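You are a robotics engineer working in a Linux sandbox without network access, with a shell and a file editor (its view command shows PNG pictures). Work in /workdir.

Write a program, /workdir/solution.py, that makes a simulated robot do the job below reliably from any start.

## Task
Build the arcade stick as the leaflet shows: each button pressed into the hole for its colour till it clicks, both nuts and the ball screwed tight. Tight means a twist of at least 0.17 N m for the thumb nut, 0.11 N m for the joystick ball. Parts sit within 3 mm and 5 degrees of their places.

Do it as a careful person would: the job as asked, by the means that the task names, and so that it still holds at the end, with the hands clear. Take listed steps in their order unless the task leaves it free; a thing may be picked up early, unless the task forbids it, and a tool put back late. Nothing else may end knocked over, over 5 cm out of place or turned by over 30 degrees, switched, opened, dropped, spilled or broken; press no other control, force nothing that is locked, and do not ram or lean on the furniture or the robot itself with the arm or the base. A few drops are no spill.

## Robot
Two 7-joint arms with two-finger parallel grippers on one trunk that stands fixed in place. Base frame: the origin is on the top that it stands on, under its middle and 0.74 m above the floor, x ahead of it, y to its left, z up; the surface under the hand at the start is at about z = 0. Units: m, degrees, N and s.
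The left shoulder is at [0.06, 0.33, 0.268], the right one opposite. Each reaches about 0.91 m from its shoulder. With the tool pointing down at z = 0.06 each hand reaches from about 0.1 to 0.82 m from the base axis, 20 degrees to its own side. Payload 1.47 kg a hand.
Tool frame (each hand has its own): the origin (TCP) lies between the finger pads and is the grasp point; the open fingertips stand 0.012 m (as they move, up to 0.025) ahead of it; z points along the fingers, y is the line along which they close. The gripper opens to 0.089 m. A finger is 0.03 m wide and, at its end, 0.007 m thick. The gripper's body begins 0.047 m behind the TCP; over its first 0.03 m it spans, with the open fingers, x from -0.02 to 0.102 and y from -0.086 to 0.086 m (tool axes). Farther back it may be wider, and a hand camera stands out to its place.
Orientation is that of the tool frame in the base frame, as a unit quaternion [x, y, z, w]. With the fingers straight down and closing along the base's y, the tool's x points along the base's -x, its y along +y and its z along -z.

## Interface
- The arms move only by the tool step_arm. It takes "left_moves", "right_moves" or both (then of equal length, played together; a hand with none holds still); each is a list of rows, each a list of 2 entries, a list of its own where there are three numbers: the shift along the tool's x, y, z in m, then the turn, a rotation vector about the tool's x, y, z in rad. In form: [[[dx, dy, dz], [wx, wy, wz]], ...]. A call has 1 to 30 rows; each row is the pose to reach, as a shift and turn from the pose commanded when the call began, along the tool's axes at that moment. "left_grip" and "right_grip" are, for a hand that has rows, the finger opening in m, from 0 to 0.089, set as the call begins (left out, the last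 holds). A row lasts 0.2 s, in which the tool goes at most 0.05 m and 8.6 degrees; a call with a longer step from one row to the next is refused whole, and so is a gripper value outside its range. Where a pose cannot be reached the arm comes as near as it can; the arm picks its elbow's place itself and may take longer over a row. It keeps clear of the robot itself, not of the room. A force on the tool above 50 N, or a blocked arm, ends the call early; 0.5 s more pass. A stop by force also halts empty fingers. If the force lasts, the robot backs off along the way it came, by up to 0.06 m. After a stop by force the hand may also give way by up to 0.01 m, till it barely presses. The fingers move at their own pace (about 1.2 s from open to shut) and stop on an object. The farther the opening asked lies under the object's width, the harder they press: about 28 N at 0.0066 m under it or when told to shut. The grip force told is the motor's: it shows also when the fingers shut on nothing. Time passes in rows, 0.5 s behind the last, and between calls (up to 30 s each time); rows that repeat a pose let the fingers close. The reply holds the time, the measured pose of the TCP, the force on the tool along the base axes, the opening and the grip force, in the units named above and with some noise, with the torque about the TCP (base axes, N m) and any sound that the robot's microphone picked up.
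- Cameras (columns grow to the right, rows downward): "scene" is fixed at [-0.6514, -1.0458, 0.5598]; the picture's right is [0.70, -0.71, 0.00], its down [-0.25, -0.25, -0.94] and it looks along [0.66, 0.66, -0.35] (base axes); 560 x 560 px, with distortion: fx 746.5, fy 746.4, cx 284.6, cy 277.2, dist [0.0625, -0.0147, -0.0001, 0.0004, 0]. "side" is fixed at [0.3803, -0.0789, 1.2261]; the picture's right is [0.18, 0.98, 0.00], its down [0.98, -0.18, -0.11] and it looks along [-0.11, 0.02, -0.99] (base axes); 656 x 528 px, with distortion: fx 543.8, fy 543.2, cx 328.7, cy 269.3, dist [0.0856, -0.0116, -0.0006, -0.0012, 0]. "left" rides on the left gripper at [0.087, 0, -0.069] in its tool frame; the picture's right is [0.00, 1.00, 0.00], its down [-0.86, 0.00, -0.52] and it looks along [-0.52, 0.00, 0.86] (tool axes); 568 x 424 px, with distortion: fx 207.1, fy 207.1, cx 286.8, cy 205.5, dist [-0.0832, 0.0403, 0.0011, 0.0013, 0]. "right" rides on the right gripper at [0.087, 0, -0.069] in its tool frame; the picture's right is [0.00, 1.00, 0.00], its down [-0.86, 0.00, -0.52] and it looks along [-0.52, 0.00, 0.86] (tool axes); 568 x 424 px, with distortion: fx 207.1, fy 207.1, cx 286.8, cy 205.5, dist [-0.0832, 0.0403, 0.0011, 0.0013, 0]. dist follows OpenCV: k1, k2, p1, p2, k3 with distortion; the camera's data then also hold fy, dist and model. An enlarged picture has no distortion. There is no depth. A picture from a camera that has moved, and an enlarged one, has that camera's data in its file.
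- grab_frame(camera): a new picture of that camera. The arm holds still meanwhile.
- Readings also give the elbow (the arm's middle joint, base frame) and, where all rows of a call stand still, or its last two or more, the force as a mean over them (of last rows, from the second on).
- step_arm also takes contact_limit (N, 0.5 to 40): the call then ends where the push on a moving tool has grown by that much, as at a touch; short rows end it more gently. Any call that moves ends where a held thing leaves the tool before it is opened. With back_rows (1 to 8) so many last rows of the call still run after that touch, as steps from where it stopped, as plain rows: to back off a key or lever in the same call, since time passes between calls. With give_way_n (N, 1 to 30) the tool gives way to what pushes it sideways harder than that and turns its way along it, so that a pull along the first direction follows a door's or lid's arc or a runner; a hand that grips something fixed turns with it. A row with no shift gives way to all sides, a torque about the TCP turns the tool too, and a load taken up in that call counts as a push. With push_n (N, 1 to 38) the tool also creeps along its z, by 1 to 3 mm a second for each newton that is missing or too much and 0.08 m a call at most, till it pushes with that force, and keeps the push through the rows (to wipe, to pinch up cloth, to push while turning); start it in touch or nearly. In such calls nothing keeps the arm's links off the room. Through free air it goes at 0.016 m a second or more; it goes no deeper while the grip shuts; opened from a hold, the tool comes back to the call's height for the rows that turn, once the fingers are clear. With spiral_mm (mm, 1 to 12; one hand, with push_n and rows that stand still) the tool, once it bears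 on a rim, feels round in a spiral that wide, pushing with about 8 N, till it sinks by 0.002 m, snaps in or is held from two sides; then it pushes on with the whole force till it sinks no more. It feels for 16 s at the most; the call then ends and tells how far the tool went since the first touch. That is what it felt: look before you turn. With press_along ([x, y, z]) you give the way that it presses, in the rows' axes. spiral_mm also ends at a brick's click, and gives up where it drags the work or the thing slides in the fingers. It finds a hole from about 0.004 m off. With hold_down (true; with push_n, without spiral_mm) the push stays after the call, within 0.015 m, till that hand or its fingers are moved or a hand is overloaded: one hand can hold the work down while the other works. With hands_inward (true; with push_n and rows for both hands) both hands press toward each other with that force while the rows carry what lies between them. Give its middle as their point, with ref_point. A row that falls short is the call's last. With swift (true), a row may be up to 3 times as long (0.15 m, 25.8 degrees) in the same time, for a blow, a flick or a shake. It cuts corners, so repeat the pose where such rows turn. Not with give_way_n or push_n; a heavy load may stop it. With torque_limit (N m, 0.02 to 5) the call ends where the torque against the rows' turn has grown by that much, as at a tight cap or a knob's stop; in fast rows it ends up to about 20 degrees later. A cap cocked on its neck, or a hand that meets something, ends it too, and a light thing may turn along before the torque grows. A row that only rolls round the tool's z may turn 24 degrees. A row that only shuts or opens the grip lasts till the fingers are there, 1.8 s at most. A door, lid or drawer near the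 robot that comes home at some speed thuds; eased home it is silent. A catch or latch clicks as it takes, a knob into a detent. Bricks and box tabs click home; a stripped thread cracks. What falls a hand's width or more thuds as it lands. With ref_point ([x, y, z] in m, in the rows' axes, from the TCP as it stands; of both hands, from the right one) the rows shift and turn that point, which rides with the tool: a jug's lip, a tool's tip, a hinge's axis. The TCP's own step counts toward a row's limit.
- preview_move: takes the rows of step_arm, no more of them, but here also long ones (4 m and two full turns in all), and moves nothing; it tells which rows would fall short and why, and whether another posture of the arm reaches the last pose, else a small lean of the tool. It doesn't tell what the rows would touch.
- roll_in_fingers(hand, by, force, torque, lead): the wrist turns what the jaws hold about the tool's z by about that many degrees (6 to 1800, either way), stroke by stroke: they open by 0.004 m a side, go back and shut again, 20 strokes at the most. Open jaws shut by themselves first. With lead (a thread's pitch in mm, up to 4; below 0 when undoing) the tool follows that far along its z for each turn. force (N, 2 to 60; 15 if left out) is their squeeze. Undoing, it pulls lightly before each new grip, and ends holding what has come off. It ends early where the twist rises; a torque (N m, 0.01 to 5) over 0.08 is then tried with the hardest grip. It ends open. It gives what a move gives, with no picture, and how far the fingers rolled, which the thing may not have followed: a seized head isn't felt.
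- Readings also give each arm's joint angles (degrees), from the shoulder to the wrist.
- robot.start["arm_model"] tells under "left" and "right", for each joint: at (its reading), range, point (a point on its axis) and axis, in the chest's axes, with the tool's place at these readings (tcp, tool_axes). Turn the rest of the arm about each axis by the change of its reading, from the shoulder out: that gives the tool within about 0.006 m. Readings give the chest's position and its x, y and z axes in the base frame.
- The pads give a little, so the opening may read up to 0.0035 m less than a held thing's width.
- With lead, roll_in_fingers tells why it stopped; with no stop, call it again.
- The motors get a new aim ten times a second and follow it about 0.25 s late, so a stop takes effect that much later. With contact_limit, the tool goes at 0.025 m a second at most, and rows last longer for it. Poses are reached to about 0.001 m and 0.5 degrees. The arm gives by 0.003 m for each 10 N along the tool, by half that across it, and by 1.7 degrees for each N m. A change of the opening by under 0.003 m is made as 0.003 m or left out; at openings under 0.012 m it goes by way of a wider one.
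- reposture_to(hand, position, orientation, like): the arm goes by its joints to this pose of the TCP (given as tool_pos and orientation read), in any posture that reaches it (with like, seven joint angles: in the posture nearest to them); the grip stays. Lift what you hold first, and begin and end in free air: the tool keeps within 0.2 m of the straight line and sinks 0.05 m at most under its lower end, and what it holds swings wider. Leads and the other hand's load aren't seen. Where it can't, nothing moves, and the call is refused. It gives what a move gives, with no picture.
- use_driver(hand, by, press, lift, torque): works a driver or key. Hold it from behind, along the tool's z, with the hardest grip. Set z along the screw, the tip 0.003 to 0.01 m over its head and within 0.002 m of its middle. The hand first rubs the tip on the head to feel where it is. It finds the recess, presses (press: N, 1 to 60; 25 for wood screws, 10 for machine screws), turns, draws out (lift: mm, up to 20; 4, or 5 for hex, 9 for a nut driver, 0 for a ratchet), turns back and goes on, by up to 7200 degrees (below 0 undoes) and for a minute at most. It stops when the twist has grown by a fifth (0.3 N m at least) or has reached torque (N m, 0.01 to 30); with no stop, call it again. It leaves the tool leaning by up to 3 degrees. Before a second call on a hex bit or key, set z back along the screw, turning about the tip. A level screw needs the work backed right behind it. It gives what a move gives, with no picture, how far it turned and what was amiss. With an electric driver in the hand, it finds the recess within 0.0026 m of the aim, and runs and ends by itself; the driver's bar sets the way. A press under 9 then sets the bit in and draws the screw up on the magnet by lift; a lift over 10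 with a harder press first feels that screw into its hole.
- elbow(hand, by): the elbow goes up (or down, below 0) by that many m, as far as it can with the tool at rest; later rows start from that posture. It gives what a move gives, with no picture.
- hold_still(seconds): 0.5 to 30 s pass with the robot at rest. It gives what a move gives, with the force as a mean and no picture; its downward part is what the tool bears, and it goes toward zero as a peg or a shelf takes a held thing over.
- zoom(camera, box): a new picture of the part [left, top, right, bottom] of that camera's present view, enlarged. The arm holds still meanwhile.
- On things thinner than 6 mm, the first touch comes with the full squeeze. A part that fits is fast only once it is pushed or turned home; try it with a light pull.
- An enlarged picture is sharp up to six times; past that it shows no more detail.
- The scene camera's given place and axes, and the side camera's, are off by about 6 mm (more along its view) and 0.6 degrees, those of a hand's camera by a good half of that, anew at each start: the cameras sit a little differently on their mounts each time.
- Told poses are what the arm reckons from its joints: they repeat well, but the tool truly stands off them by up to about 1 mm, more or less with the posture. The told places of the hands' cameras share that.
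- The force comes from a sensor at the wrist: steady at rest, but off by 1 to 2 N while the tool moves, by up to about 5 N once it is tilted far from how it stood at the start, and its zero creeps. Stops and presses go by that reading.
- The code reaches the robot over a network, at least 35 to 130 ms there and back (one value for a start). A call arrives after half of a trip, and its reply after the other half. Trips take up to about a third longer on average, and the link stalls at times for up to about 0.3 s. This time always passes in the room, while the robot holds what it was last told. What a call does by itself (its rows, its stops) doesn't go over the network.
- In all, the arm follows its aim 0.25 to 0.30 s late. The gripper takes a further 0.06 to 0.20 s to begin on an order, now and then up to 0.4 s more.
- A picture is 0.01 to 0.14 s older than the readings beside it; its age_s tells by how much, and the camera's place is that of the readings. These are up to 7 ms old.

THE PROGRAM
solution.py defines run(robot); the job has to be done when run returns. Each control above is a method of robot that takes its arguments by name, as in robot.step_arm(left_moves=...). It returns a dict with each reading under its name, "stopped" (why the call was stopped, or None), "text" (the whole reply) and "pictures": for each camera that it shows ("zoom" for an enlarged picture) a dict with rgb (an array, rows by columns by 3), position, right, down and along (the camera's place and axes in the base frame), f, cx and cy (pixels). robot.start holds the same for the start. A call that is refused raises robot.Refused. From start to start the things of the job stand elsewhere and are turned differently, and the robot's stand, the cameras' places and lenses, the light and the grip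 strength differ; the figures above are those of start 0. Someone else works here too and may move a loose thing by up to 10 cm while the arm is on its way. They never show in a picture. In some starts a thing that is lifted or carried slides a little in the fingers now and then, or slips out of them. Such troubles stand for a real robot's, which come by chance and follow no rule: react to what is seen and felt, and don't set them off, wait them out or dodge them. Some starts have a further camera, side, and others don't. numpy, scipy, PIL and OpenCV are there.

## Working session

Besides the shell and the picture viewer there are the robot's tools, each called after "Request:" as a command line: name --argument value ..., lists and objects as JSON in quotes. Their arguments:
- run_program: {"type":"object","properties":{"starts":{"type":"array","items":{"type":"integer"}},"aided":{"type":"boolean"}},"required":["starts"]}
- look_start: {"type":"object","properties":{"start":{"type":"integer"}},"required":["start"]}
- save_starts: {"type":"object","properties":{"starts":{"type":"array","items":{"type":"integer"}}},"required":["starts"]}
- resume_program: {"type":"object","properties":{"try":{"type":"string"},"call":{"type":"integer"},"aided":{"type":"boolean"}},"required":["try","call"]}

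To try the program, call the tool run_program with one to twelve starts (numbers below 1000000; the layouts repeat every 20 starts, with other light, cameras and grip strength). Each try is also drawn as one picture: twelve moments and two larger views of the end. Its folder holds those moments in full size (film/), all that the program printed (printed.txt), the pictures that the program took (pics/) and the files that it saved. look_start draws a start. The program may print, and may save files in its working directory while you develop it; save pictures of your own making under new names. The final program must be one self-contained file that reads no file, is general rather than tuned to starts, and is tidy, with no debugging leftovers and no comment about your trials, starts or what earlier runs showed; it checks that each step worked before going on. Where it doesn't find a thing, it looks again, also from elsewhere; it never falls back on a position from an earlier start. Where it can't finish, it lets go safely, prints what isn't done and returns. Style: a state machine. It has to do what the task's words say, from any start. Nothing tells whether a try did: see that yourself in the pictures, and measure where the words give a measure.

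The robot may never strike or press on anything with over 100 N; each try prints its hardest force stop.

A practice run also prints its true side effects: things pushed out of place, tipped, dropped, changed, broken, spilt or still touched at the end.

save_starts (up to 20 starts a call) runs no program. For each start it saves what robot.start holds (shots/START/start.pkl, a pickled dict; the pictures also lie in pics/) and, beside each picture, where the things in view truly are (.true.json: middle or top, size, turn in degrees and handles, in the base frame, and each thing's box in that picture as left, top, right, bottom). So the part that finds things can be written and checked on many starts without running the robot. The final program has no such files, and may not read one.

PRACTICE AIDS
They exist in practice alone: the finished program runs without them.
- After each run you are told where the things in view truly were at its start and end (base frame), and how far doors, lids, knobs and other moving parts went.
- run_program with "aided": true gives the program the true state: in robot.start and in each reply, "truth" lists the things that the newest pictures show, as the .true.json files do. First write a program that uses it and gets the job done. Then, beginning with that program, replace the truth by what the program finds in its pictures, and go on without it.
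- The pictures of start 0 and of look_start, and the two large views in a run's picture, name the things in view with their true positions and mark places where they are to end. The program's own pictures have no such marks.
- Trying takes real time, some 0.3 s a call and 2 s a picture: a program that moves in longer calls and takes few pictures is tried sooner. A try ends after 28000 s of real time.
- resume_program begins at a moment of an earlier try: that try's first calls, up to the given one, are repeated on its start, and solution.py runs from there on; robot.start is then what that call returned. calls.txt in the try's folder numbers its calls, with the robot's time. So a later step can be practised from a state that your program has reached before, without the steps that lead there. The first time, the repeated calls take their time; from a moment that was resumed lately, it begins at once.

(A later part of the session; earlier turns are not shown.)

```bash
cd /workdir && cat src/s3_arm.py src/s5_scene.py
```

```text
# ---------------------------------------------------------------- kinematics

TOOL_DOWN = np.diag([-1.0, 1.0, -1.0])


def tool_at(p, yaw, lean=0.0):
    """The tool pointing down with its camera looking toward yaw; lean tips the wrist that way, camera on top."""
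    return Pose(p, tipped(yaw, lean) @ TOOL_DOWN)


def tool_yaw(tool):
    return heading(tool.R[:, 1]) - 90


class Chain:
    """The kinematics of one arm. Angles are in degrees."""

    def __init__(self, model, chest):
        self.zero = np.array(model["at"], float)
        self.limits = np.array(model["range"], float) + np.outer([8, 8, 8, 0, 8, 8, 8], [1, -1])
        self.points = chest(model["point"])
        self.axes = unit(np.array(model["axis"], float)) @ chest.R.T
        self.tool = chest @ Pose(model["tcp"], Rotation.from_matrix(np.array(model["tool_axes"]).T).as_matrix())
        self.shoulder = self.points[1]

    def forward(self, q):
        """The tool's pose, and a point on each joint's axis and the axis."""
        R, p = np.eye(3), np.zeros(3)
        points, axes = np.empty((7, 3)), np.empty((7, 3))
        for i, angle in enumerate(np.radians(q - self.zero)):
            points[i], axes[i] = R @ self.points[i] + p, R @ self.axes[i]
            R = R @ rotation(self.axes[i] * angle)
            p = points[i] - R @ self.points[i]
        return Pose(p, R) @ self.tool, points, axes

    def follow(self, target, q, free):
        """The posture next to q that reaches target by the free joints, or None."""
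        q = np.array(q, float)
        for _ in range(30):
            tool, points, axes = self.forward(q)
            error = np.concatenate([target.p - tool.p, 0.3 * cv2.Rodrigues(target.R @ tool.R.T)[0][:, 0]])
            size = np.linalg.norm(error)
            if size < 0.8 * MM:
                return q
            jacobian = np.vstack([np.cross(axes, tool.p - points).T, 0.3 * axes.T]) * free
            step = jacobian.T @ np.linalg.solve(jacobian @ jacobian.T + 1e-4 * np.eye(6), error * min(1, 0.1 / size))
            q += np.degrees(step)
        return None

    def settle(self, target, q, fixed):
        """The posture of q's sort that reaches target with one joint fixed, if it is within the joints' ranges."""
        q = np.array(q, float)
        tool = self.forward(q)[0]
        turn = heading(target([0, 0, -0.2]) - self.shoulder) - heading(tool([0, 0, -0.2]) - self.shoulder)
        q[0] = wrap(turn) * self.axes[0, 2]
        tool, _, axes = self.forward(q)
        q[6] = wrap(tool_yaw(target) - tool_yaw(tool)) * np.sign(axes[6, 2])
        q = self.follow(target, q, np.arange(7) != fixed)
        if q is not None:
            q[6] = wrap(q[6])
            if np.all((self.limits[:, 0] < q) & (q < self.limits[:, 1])):
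                return q
        return None

    def posture(self, target, swing=0):
        """The elbow up, or swung aside by that angle; close to the base the wrist is turned over. None: no reach."""
        q = self.settle(target, [0, 0, swing, 120, 0, 60, 0], 2)
        if q is None and gap(target.p, self.shoulder) < 0.23 and target.R[2, 2] < -0.99:
            over = [self.settle(target, [0, -20, 0, 160, side * 155, -35, 0], 4) for side in (1, -1)]
            return min((q for q in over if q is not None), key=lambda q: abs(q[6]), default=None)
        return q


def turned_over(posture):
    return posture[5] < -15


def between(a, b, share):
    return Pose(a.p + (b.p - a.p) * share, a.R @ rotation(rotation_vector(a.R.T @ b.R) * share))


def difference(a, b):
    """The distance and the angle between two poses."""
    return np.linalg.norm(a.p - b.p), np.degrees(np.linalg.norm(rotation_vector(a.R.T @ b.R)))


# ---------------------------------------------------------------- one arm and its camera

class Trouble(Exception):
    """Something did not go as meant; the step has to be taken up again."""


ROW_SECONDS = 0.2
GIVE = 0.38 * MM  # for each newton along the tool


class Arm:
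    """Moves one arm and keeps track of the pose that it was last told, its aim."""

    def __init__(self, robot, name):
        self.robot, self.name, self.reply = robot, name, robot.start
        chest = Pose(robot.start["chest position"], np.array(robot.start["chest axes"]).T)
        self.chain = Chain(robot.start["arm_model"][name], chest)
        self.base = self.chain.shoulder * [1, 1, 0]
        self.aim, self.aim_is_exact = self.tool, True
        self.parked = False
        self.clicks = 0
        self.mount = np.zeros(6)
        self.gains = np.ones(3)
        self.lens = View(robot.start["pictures"][name], OPEN)

    def reading(self, key):
        return np.array(self.reply[f"{self.name}_{key}"], float)

    @property
    def tool(self):
        return Pose(self.reading("tool_pos"), Rotation.from_quat(self.reading("orientation")).as_matrix())

    @property
    def width(self):
        return float(self.reading("width"))

    @property
    def holds(self):
        return self.width > 5 * MM and self.reading("finger_force") > 8

    def call(self, control, **arguments):
        try:
            reply = getattr(self.robot, control)(**arguments)
        except self.robot.Refused as refusal:
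            raise Trouble(f"{control} was refused: {refusal}")
        if f"{self.name}_tool_pos" in reply:
            self.reply = reply
        self.clicks += "snap" in reply["text"]
        return reply

    def rows(self, poses):
        steps = [self.aim.inverse() @ pose for pose in poses]
        return {f"{self.name}_moves": [[step.p.tolist(), rotation_vector(step.R).tolist()] for step in steps]}

    def play(self, poses, grip=None, **options):
        """One call of rows; tells whether the tool went all the way."""
        if grip is not None:
            options[f"{self.name}_grip"] = float(np.clip(grip, 0, OPEN))
        reply = self.call("step_arm", **self.rows(poses), **options)
        distance, angle = difference(self.tool, poses[-1])
        arrived = not reply["stopped"] and distance < (4 if self.aim_is_exact else 8) * MM and angle < 3
        went_far = difference(self.aim, poses[-1])[0] > 10 * MM
        self.aim = poses[-1] if arrived and (self.aim_is_exact or not went_far) else self.tool
        self.aim_is_exact |= went_far or bool(reply["stopped"])
        return arrived

    def push(self, poses, force, **options):
        """Rows under a push along the tool, which is eased off after them."""
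        reply = self.call("step_arm", **self.rows(poses), push_n=force, **options)
        self.aim, self.aim_is_exact = self.tool.raised(-GIVE * max(self.reading("ft_force")[2], 0)), False
        if reply["stopped"]:
            raise Trouble(f"the {self.name} hand's push was stopped: {reply['stopped']}")
        self.play([self.tool] * 2)
        self.aim_is_exact = False

    def glide(self, path, speed=0.15, **options):
        """Goes straight from pose to pose; tells whether it got to the last."""
        poses = []
        for start, end in zip([self.aim] + path, path):
            distance, angle = difference(start, end)
            count = max(1, int(np.ceil(max(distance / (speed * ROW_SECONDS), angle / 8.2))))
            poses += [between(start, end, (k + 1) / count) for k in range(count)]
        poses.append(path[-1])
        return all(self.play(poses[k:k + 21], **options) for k in range(0, len(poses), 21))

    def move(self, *path, **options):
        if not self.glide(list(path), **options):
            raise Trouble(f"the {self.name} hand was stopped short: {self.reply['stopped'] or 'out of reach'}")

    def feel(self, target, force):
        """Goes slowly toward target till it is there or touches something; tells whether it got there."""
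        return self.glide([target], contact_limit=force)

    def spin(self, degrees):
        """Turns the tool, which points down, to the left about its own axis."""
        count = max(1, int(np.ceil(abs(degrees) / 20)))
        if not self.play([self.aim @ flat(0, 0, 0, -degrees * min(1, (k + 1) / count)) for k in range(count + 2)]):
            raise Trouble(f"the {self.name} hand does not turn")

    def can_follow(self, path):
        picked = np.unique(np.linspace(0, len(path) - 1, 30).round().astype(int))
        return "fall short" not in self.call("preview_move", **self.rows([path[k] for k in picked]))["text"]

    def grip(self, opening):
        self.play([self.aim] * 3, opening)

    def reposture(self, target, posture=None):
        posture = self.chain.posture(target) if posture is None else posture
        if posture is None:
            raise Trouble(f"the {self.name} arm has no posture for its place")
        reply = self.call("reposture_to", hand=self.name, position=target.p.tolist(),
                          orientation=Rotation.from_matrix(target.R).as_quat().tolist(), like=posture.tolist())
        distance, angle = difference(self.tool, target)
        if reply["stopped"] or distance > 4 * MM or angle > 3:
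            self.aim = self.tool
            raise Trouble(f"the {self.name} arm did not get to its place: {reply['stopped']}")
        self.aim, self.aim_is_exact = target, True

    def roll(self, by, torque):
        """Grips, screws on and opens; tells whether the twist has risen to that torque."""
        reply = self.call("roll_in_fingers", hand=self.name, by=by, torque=torque, lead=1)
        self.aim, self.aim_is_exact = self.tool, False
        return "twist" in reply["text"]

    def raise_elbow(self):
        self.call("elbow", hand=self.name, by=0.15)

    def polar(self, azimuth, radius, z, turn=0.0, lean=0.0):
        """A pose round the arm's own base; with no turn the camera is outboard."""
        return tool_at(self.base + about_z(azimuth)[:, 0] * radius + UP * z, azimuth + 180 + turn, lean)

    def bearing(self, tool):
        """The azimuth, radius and turn of a pose round the arm's own base."""
        azimuth = heading(tool.p - self.base)
        return azimuth, gap(tool.p, self.base), wrap(tool_yaw(tool) - azimuth - 180)

    def look(self):
        return View(self.call("grab_frame", camera=self.name)["pictures"][self.name], self.width, self.mount, self.gains)

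    def zoom(self, points, margin):
        """An enlarged picture that takes in these points and a margin round them."""
        local = (self.tool @ CAMERA_IN_TOOL).nudged(self.mount).inverse()(np.reshape(points, (-1, 3)))
        pixels, size = self.lens.pixels(local), self.lens.size
        spare = (margin * self.lens.focal[0] / np.maximum(local[:, 2], 0.02))[:, None]
        low, high = (pixels - spare).min(axis=0), (pixels + spare).max(axis=0)
        extent = size * np.clip(((high - low) / size).max(), 1 / 6, 0.95)
        corner = np.clip((low + high - extent) / 2, 0, size - extent)
        reply = self.call("zoom", camera=self.name, box=[int(v) for v in (*corner, *(corner + extent))])
        return View(reply["pictures"]["zoom"], self.width, self.mount, self.gains)


# ---------------------------------------------------------------- what stands where

LEVELS = np.array([0, 10, 20, 30, 40, 50, 65, 80, 100, 125, 150, 200]) * MM
STAND_Z = 30 * MM  # the wooden stands of the parts are lower than this
ARM_BASE = [cylinder(0, 0, 130, 0, 15), cylinder(0, 0, 100, 0, 350), box(-75, 0, 70, 70, 0, 70)]
POLE = [cylinder(0, 0, 110, 0, 15), box(-30, 0, 130, 60, 0, 70), cylinder(0, 0, 40, 0, 900)]
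CASE_HULL = ([box(0, 0, 280, 160, 0, FLOOR_Z)] + POSTS + [cylinder(*at, 6, RIM_Z, STUD_Z) for at in STUDS_AT]
             + [box(137 * side, 0, 6, 160, 0, RIM_Z) for side in (1, -1)]
             + [box(0, 77 * side, 280, 6, 0, RIM_Z) for side in (1, -1)]
             + [POCKET] + [cylinder(x, 28, 5, FLOOR_Z, 20.5) for x in (-22, 102)])


class Scene:
    """The case, the loose and the seated parts, and bounds on the height of everything else."""

    def __init__(self, bases):
        self.grid = Grid((-0.25, -1.1), (0.95, 1.1), 4 * MM)
        self.heights = np.full(self.grid.xy.shape[:2], LEVELS[-1])  # of what isn't wood
        self.votes = np.zeros(self.heights.shape)  # above 0 where the wood is the table's, not a stand's
        self.room = None
        self.robot = [(Pose(base), ARM_BASE) for base in bases] + [(Pose(), POLE)]
        for body in self.robot:
            self.erase(*body)
        self.case = None
        self.loose = []
        self.seated = []

    @property
    def covered(self):
        return any(part.kind is PANEL for part in self.seated)

    def lacks(self, kind):
        return sum(part.kind is kind for part in self.loose + self.seated) < KIT[kind]

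    def over_case(self, point):
        return CASE.covers(self.case.inverse()(point))

    def carve(self, view):
        """Nothing is higher than a ray that reaches the wood. The stands' wood is redder than the table's."""
        pixels = np.stack(np.meshgrid(*(np.arange(0, size, 4) + 1.5 for size in view.size)), axis=-1)
        clear = cv2.resize(np.uint8(view.sees(view.on_plane(pixels, 0))), view.size, interpolation=cv2.INTER_NEAREST)
        wood = cv2.erode(np.uint8(wood_mask(view.rgb)) & cv2.erode(clear, disc(4)), disc(1))
        vote = wood * np.clip((chroma(cv2.GaussianBlur(view.rgb, (0, 0), 1.5))[..., 1] - 0.007) / 0.005, -1, 1)
        for z in LEVELS[::-1]:
            pixels = np.float32(view.project(self.grid.points(z)))
            free = cv2.remap(wood, pixels, None, cv2.INTER_NEAREST) > 0
            self.heights[free] = np.minimum(self.heights[free], z)
        self.votes += cv2.remap(vote, pixels, None, cv2.INTER_NEAREST)
        self.room = None

    def erase(self, pose, solids):
        """A known body takes the place of the heights round it."""
        points = pose(np.concatenate([solid.skin() for solid in solids]))
        self.grid.paint(self.heights, points, 0, 20 * MM)
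        if points[:, 2].min() < 4 * MM and solids is not BOARD.hull:
            self.grid.paint(self.votes, points, 10, 14 * MM)
        self.room = None

    def add(self, part):
        middle = part.pose(part.kind.middle)
        self.loose = [other for other in self.loose if other.kind.radius > 2 * part.kind.radius
                      or gap(other.pose(other.kind.middle), middle) > 15 * MM] + [part]
        self.erase(*part.body)

    def assembly(self):
        """The bodies of the case and of the parts in their seats."""
        return [(self.case, CASE_HULL)] + [(self.case @ part.pose, part.kind.hull) for part in self.seated]

    def bodies(self, but=None):
        return self.robot + self.assembly() + [part.body for part in self.loose if part is not but]

    def clearance(self, points, bodies):
        """How far each set of points, along the last but one axis, is from the bodies and from unknown things."""
        if self.room is None:
            self.room = np.dstack([cv2.distanceTransform(np.uint8(self.heights < z), cv2.DIST_L2, 3)
                                   for z in LEVELS[1:]]) * self.grid.step
        unknown = np.maximum(self.grid.read(self.room, points), points[..., 2:] - LEVELS[1:]).min(axis=-1)
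        known = np.full(unknown.shape, 0.1)
        for pose, solids in bodies:
            near = gap(points, pose.p) < 0.22
            local = pose.inverse()(points[near])
            for solid in solids:
                known[near] = np.minimum(known[near], solid.distance(local))
        return known.min(axis=-1), unknown.min(axis=-1)

    def tops(self, but=None):
        """The height of what stands on each cell; an empty hole in the panel counts as a deep pit."""
        tops = np.zeros(self.heights.shape)
        skins = [pose(solid.skin()) for pose, solids in self.bodies(but) for solid in solids]
        for points in sorted(skins, key=lambda points: points[:, 2].max()):
            self.grid.paint(tops, points, points[:, 2].max())
        unknown = np.maximum(self.heights, STAND_Z * (self.votes <= 0))
        tops = np.maximum(tops, cv2.morphologyEx(unknown, cv2.MORPH_OPEN, np.ones((3, 3))))
        for at in [START_AT] + BUTTONS_AT if self.covered else []:
            if self.grid.read(tops, self.case(np.array([*at, 0]) * MM)) < (PANEL_Z + 4) * MM:
                self.grid.paint(tops, self.case(HOLES[at].skin()), -0.05)
        return tops

    def free_places(self, radius, but):
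        """Places on the bare table with that much room round them, and how much more they have."""
        room = cv2.distanceTransform(np.uint8(self.tops(but) == 0), cv2.DIST_L2, 3)[::5, ::5] * self.grid.step - radius
        return self.grid.points()[::5, ::5][room > 0], room[room > 0]
```

```bash
cd /workdir && cat src/s4_see.py
```

```text
# ---------------------------------------------------------------- finding things in pictures

class Grid:
    """Square cells on the table; rows run along y and columns along x."""

    def __init__(self, low, high, step):
        self.low, self.step = np.array(low[:2], float), step
        self.xy = np.stack(np.meshgrid(*(np.arange(a, b, step) for a, b in zip(low[:2], high[:2]))), axis=-1)

    def points(self, z=0.0):
        return np.dstack([self.xy, np.full(self.xy.shape[:2], z)])

    def place(self, column, row):
        return self.low + np.array([column, row]) * self.step

    def picture(self, view, z):
        """What the view shows of the level plane at height z, and which cells it sees."""
        points = self.points(z)
        return view.colours(view.project(points)), view.sees(points)

    def cells(self, points):
        """The column and row under each point."""
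        return np.int32(np.clip(np.round((points[..., :2] - self.low) / self.step), 0, np.array(self.xy.shape[1::-1]) - 1))

    def read(self, image, points):
        cells = self.cells(points)
        return image[cells[..., 1], cells[..., 0]]

    def paint(self, image, points, value, margin=0.0):
        """Sets the cells under the hull of the points, and a margin round it."""
        hull = cv2.convexHull(self.cells(points))
        cv2.fillConvexPoly(image, hull, float(value))
        cv2.polylines(image, [hull], True, float(value), 1 + int(2 * margin / self.step))

    def cheapest_way(self, cost, start, end):
        """The places along the way between two points that has the least sum of cost."""
        index = np.arange(cost.size).reshape(cost.shape)
        links = [(index[:, 1:], index[:, :-1], 1.0), (index[1:], index[:-1], 1.0),
                 (index[1:, 1:], index[:-1, :-1], 1.41), (index[1:, :-1], index[:-1, 1:], 1.41)]
        graph = sum(csr_matrix(((cost.flat[a] + cost.flat[b]).ravel() * length, (a.ravel(), b.ravel())), (cost.size,) * 2)
                    for a, b, length in links)
        onward = csgraph.dijkstra(graph, False, self.read(index, end), return_predecessors=True)[1]
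        way = [self.read(index, start)]
        while onward[way[-1]] >= 0:
            way.append(onward[way[-1]])
        return self.xy.reshape(-1, 2)[way]


def disc(radius):
    return cv2.getStructuringElement(cv2.MORPH_ELLIPSE, (2 * int(radius) + 1,) * 2)


def find_case(view, near=None):
    """The empty case, by the black rails and pocket on its floor."""
    centre, reach = (view.pose.p, 0.42) if near is None else (near.p, 0.17)
    grid = Grid(centre - reach, centre + reach, 2 * MM)
    rgb, seen = grid.picture(view, 11 * MM)
    lines = cv2.morphologyEx(np.log(rgb.mean(axis=-1) + 8), cv2.MORPH_BLACKHAT, disc(4))
    lines = cv2.GaussianBlur(np.minimum(lines, 0.6) * seen, (0, 0), 1.2)
    cells = Grid((-0.124, -0.124), (0.125, 0.125), grid.step).points()
    best = (-1.0, None)
    for yaw in np.arange(0, 360, 3) if near is None else near.yaw + np.arange(-3, 4, 1.5):
        local = cells @ about_z(yaw)
        black = POCKET.covers(local) & ~POCKET_INSIDE.covers(local) | RAILS[0].covers(local) | RAILS[1].covers(local)
        floor = np.float32(CASE_INSIDE.covers(local, -14 * MM))
        pattern = cv2.GaussianBlur(np.float32(black), (0, 0), 1.2)
        pattern = (pattern - np.average(pattern, weights=floor)) * floor
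        energy = cv2.matchTemplate(lines ** 2, floor, cv2.TM_CCORR) + 5
        score = cv2.matchTemplate(lines, pattern / np.linalg.norm(pattern), cv2.TM_CCORR) / np.sqrt(energy)
        _, top, _, cell = cv2.minMaxLoc(score)
        if top > best[0]:
            best = (top, flat(*grid.place(*cell) - cells[0, 0, :2], 0, yaw))
    fit = fit_model(case_model, best[1], [view], freedom((6, 6, 10), (0, 0, 4)))
    return fit.pose if fit.support > 0.75 and fit.count > 150 else None


def measure_mount(views, near):
    """The camera's offset on its mount and the case's pose, from views of the case from all sides."""
    seen = [(view, find_case(view, near)) for view in views]
    seen = [(view, pose) for view, pose in seen if pose is not None]
    if len(seen) < 4:
        raise Trouble("the case is not seen from enough sides")
    equations = np.concatenate([np.hstack([-view.told.R, np.eye(3)[:, :2]]) for view, _ in seen])
    x = np.linalg.lstsq(equations, np.concatenate([pose.p for _, pose in seen]), rcond=None)[0]
    fit = fit_model(case_model, flat(*x[3:], 0, seen[0][1].yaw), [view for view, _ in seen],
                    freedom((5, 5, 0), (0, 0, 3)), 2.5 * MM, mount=np.concatenate([x[:3], np.zeros(3)]))
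    if fit.support < 0.7:
        raise Trouble("the views of the case don't agree")
    return fit.mount, fit.pose


def table_gains(views, case):
    """The gains that give the table round the case its standard colour."""
    grid = Grid(case.p - [0.15, 0.35, 0], case.p + [0.25, 0.35, 0], 5 * MM)
    rgb = np.concatenate([rgb[seen] for rgb, seen in (grid.picture(view, 0.0) for view in views)])
    r, g, b = rgb.T
    wood = rgb[(r > g) & (g > b) & (b < 0.75 * r) & (r > 60)]
    shares = np.median(wood / wood.mean(axis=1, keepdims=True), axis=0)
    return TABLE_RGB / (shares * np.median(wood))


def patches(view, hue, z, radius=0.45):
    """The outlines, as rectangles (pose, length, width), of what has this hue in the plane at height z."""
    grid = Grid(view.pose.p - radius, view.pose.p + radius, 2 * MM)
    rgb, seen = grid.picture(view, z)
    mask = cv2.morphologyEx(np.uint8(hue_masks(rgb)[hue] & seen), cv2.MORPH_OPEN, disc(2))
    found = []
    for outline in cv2.findContours(mask, cv2.RETR_EXTERNAL, cv2.CHAIN_APPROX_SIMPLE)[0]:
        centre, (a, b), angle = cv2.minAreaRect(outline)
        found.append((flat(*grid.place(*centre), z, angle + 90 * (b > a)), max(a, b) * grid.step, min(a, b) * grid.step))
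    return found


def best_fit(model, guesses, views, sigma, reach, blockers=()):
    fits = (fit_model(model, guess, views, sigma, reach, blockers) for guess in guesses)
    return max(fits, key=lambda fit: fit.count, default=Fit(Pose(), 0.0, 0))


def either_way(pose):
    return [pose, pose @ flat(0, 0, 0, 180)]


def lying_freedom(kind, pose):
    """How far a part at rest may be from where it is thought to be."""
    spin = 0 if kind in SMALL_KINDS else 4
    if kind is BOARD or 2 < pose.tilt < 178:
        return freedom((5, 5, 5), (5, 5, spin))
    return freedom((5, 5, 3), (0, 0, spin))


def find_plate(kind, view, heights, askew):
    """The panel or the board, by its hue and size. It lies about level at one of these heights, or may lie askew."""
    size = 2 * kind.hull[0].half
    tips = [(0, 0)] + askew * [(0, 15), (0, -15), (15, 0), (-15, 0)]
    guesses = [guess @ Pose(R=rotation(np.radians([*tip, 0])))
               for z in heights for pose, *sides in patches(view, kind.hue, z * MM)
               if np.all(np.abs(sides / size - 1) < (0.25 if askew else 0.14))
               for guess in either_way(pose) for tip in tips]
    tilt = 8 * (askew or kind is BOARD)
    return best_fit(kind.model, guesses, [view], freedom((8, 8, 8), (tilt, tilt, 5)), (12 if askew else 8) * MM)


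def woodiness(rgb):
    """Above zero for wood and below it for paper, metal and plastic; glare cools both."""
    return chroma(rgb)[..., 0] - 0.2 + 0.00065 * rgb.mean(axis=-1)


def wood_mask(rgb):
    rough = cv2.morphologyEx(np.log(rgb.mean(axis=-1) + 8), cv2.MORPH_GRADIENT, disc(2)) > 0.3
    rgb = cv2.GaussianBlur(rgb, (0, 0), 0.8)
    return (woodiness(rgb) > 0.01) & np.all(np.abs(chroma(rgb)) < [0.36, 0.04], axis=-1) & ~rough


def blob_masks(rgb, on_table):
    """What may be a part of each hue; grey stands for white, metal and black."""
    masks = hue_masks(rgb)
    plain = masks["grey"] | masks["wood"]
    warmth, greenness = np.moveaxis(chroma(rgb), -1, 0)
    masks["red"] |= (warmth > 0.1) & (greenness < -0.05) & ~masks["orange"]
    masks["wood"] = plain & (woodiness(rgb) > 0) & ~masks["red"]
    masks["grey"] = plain & ~masks["wood"] & ~masks["red"]
    if not on_table:
        level = np.log(rgb.mean(axis=-1) + 8)
        masks["grey"] &= cv2.morphologyEx(level, cv2.MORPH_TOPHAT, disc(12)) > 0.25
    return masks


def blobs(view, grid, level, bodies):
    """Patches of one hue on the table or on the panel, other than these bodies, as (hue, place, area in square mm)."""
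    z = level + 15 * MM
    rgb, seen = grid.picture(view, z)
    grown = [(pose, [solid.grown(2 * MM) for solid in solids]) for pose, solids in bodies]
    free = seen & ~behind(grid.points(z), view.pose.p, grown)
    masks = blob_masks(rgb, on_table=level == 0)
    for hue in ("orange", "teal", "purple", "red", "grey"):
        count, labels, stats, centres = cv2.connectedComponentsWithStats(
            cv2.morphologyEx(np.uint8(masks[hue] & free), cv2.MORPH_OPEN, disc(2)))
        for k in range(1, count):
            area = stats[k, cv2.CC_STAT_AREA] * 4
            if not {"red": 100, "grey": 250}.get(hue, 400) < area < (6000 if hue == "grey" else 3000):
                continue
            blob = np.uint8(labels == k)
            ring = cv2.dilate(blob, disc(6)) > cv2.dilate(blob, disc(2))
            if seen[ring].mean() > 0.9 and (level > 0 or (masks["wood"] | ~free)[ring].mean() > 0.4):
                yield hue, np.append(grid.place(*centres[k]), z), area


def attitudes(kind):
    """Groups of (yaw, tilt) in which a part may rest, the likeliest first, each with a weight."""
    if kind is JOYSTICK:
        return [(1.0, [(yaw, 0) for yaw in range(0, 90, 15)]),
                (0.9, [(yaw, tilt) for yaw in range(0, 360, 15) for tilt in (12, 30, 90)])]
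    if kind is BALL:
        return [(1.0, [(0, 0)])]
    two_ended = kind not in (SHAFT_SLEEVE, DUST_WASHER)
    return [(1.0, [(0, 0)] + two_ended * [(0, 180)]),
            (0.9, [(yaw, kind.lying) for yaw in range(0, 360 if two_ended else 180, 20)]),
            (0.8, [(yaw, tilt) for yaw in range(0, 360, 30) for tilt in (25, 55) + two_ended * (125, 155)])]


def rest_freedom(kind, tilt):
    if tilt == kind.lying:
        return freedom((2, 6, 6), (15, 2, 0))
    askew = 15 * (tilt % 180 > 0)
    return freedom((6, 6, 5 if askew else 2), (askew, askew, 10 * (kind is JOYSTICK)))


def identify(view, places, levels, lost, blockers=()):
    """The part that an enlarged view shows at one of the places, or None.

    levels holds the kinds that it may be, with the heights that they may rest on. Only the lost kind may have toppled."""
    best, best_score = None, 0.6
    for group, kind in itertools.product(range(3), levels):
        for weight, ways in attitudes(kind)[group:group + 1] if group == 0 or kind is lost else []:
            for (yaw, tilt), level, place in itertools.product(ways, levels[kind], places):
                if weight <= best_score:
                    break
                guess = kind.resting(UP * level * MM, yaw, tilt)
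                shown = guess(kind.middle)[2] + (4 * MM if kind in (THUMB_NUT, JOYSTICK) else 0)
                guess = guess.shifted(view.on_plane(view.project(place), shown) * [1, 1, 0])
                fit = fit_model(kind.model, guess, [view], rest_freedom(kind, tilt), 7 * MM, blockers)
                if fit.count > 20 and fit.support * weight > best_score:
                    best, best_score = Part(kind, fit.pose), fit.support * weight
    return best


def ball_attitude(view, pose):
    """The ball's pose as its bore tells it, or None if the bore doesn't show."""
    centre = pose(BALL_CENTRE)
    directions = unit(np.random.default_rng(0).normal(size=(6000, 3)))
    directions = directions[directions @ unit(view.pose.p - centre) > 0.3]
    points = centre + directions * BALL_CENTRE[2]
    red = view.colours(view.project(points))[:, 0]
    bore = view.sees(points) & (red < 0.45 * np.median(red))
    axis = -unit(directions[bore].sum(axis=0))
    if bore.sum() < 20 or np.mean(directions[bore] @ -axis > np.cos(0.3)) < 0.8:
        return None
    R = tipped(heading(axis), np.degrees(np.arccos(axis[2])))
    return Pose(centre - R @ BALL_CENTRE, R)


def leaflet_plans(view):
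    """The corners of each dark patch with teal in it that may be the leaflet's plan of the panel."""
    level = view.rgb.mean(axis=-1)
    dark_print = (level < 0.5 * cv2.morphologyEx(level, cv2.MORPH_CLOSE, np.ones((71, 71)))) & (woodiness(view.rgb) < 0)
    teal = hue_masks(view.rgb)["teal"]
    mask = cv2.morphologyEx(np.uint8(dark_print | teal), cv2.MORPH_OPEN, disc(1))
    for outline in cv2.findContours(mask, cv2.RETR_EXTERNAL, cv2.CHAIN_APPROX_SIMPLE)[0]:
        x, y, width, height = cv2.boundingRect(outline)
        corners = view.on_plane(cv2.boxPoints(cv2.minAreaRect(outline)), 50 * MM)
        if (cv2.contourArea(outline) > 1000 and teal[y:y + height, x:x + width].sum() > 10
                and gap(corners[0], corners[2]) < 0.25 and view.sees(corners).all()):
            yield corners


def read_plan(view):
    """The hues of the buttons, in the order of BUTTONS_AT, from an enlarged view of the plan; or None."""
    level = np.uint8(np.clip(cv2.GaussianBlur(view.rgb, (0, 0), 1.5).mean(axis=-1), 0, 255))
    mask = cv2.morphologyEx(cv2.threshold(level, 0, 1, cv2.THRESH_BINARY_INV | cv2.THRESH_OTSU)[1], cv2.MORPH_OPEN, disc(5))
    plate = np.float32([[-140, 80], [140, 80], [140, -80], [-140, -80]])
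    ring = Cylinder(0, 0, 12, 0, 0, 12).rim()[0]
    spots = np.float32([ring + at for at in [SHAFT_AT, START_AT] + BUTTONS_AT])
    for outline in cv2.findContours(mask, cv2.RETR_EXTERNAL, cv2.CHAIN_APPROX_SIMPLE)[0]:
        hull = cv2.convexHull(outline)
        quad = np.float32(cv2.approxPolyDP(hull, 0.04 * cv2.arcLength(hull, True), True)[:, 0])
        for turn in range(4) if len(quad) == 4 else []:
            pixels = cv2.perspectiveTransform(spots, cv2.getPerspectiveTransform(plate, np.roll(quad, turn, axis=0)))
            masks = hue_masks(view.colours(pixels))
            hues = [next((hue for hue in masks if masks[hue][k].mean() > 0.8), None) for k in range(len(spots))]
            if hues[:2] == ["red", "red"] and all(hues.count(hue) == 2 for hue in BUTTONS):
                return hues[2:]
    return None
```

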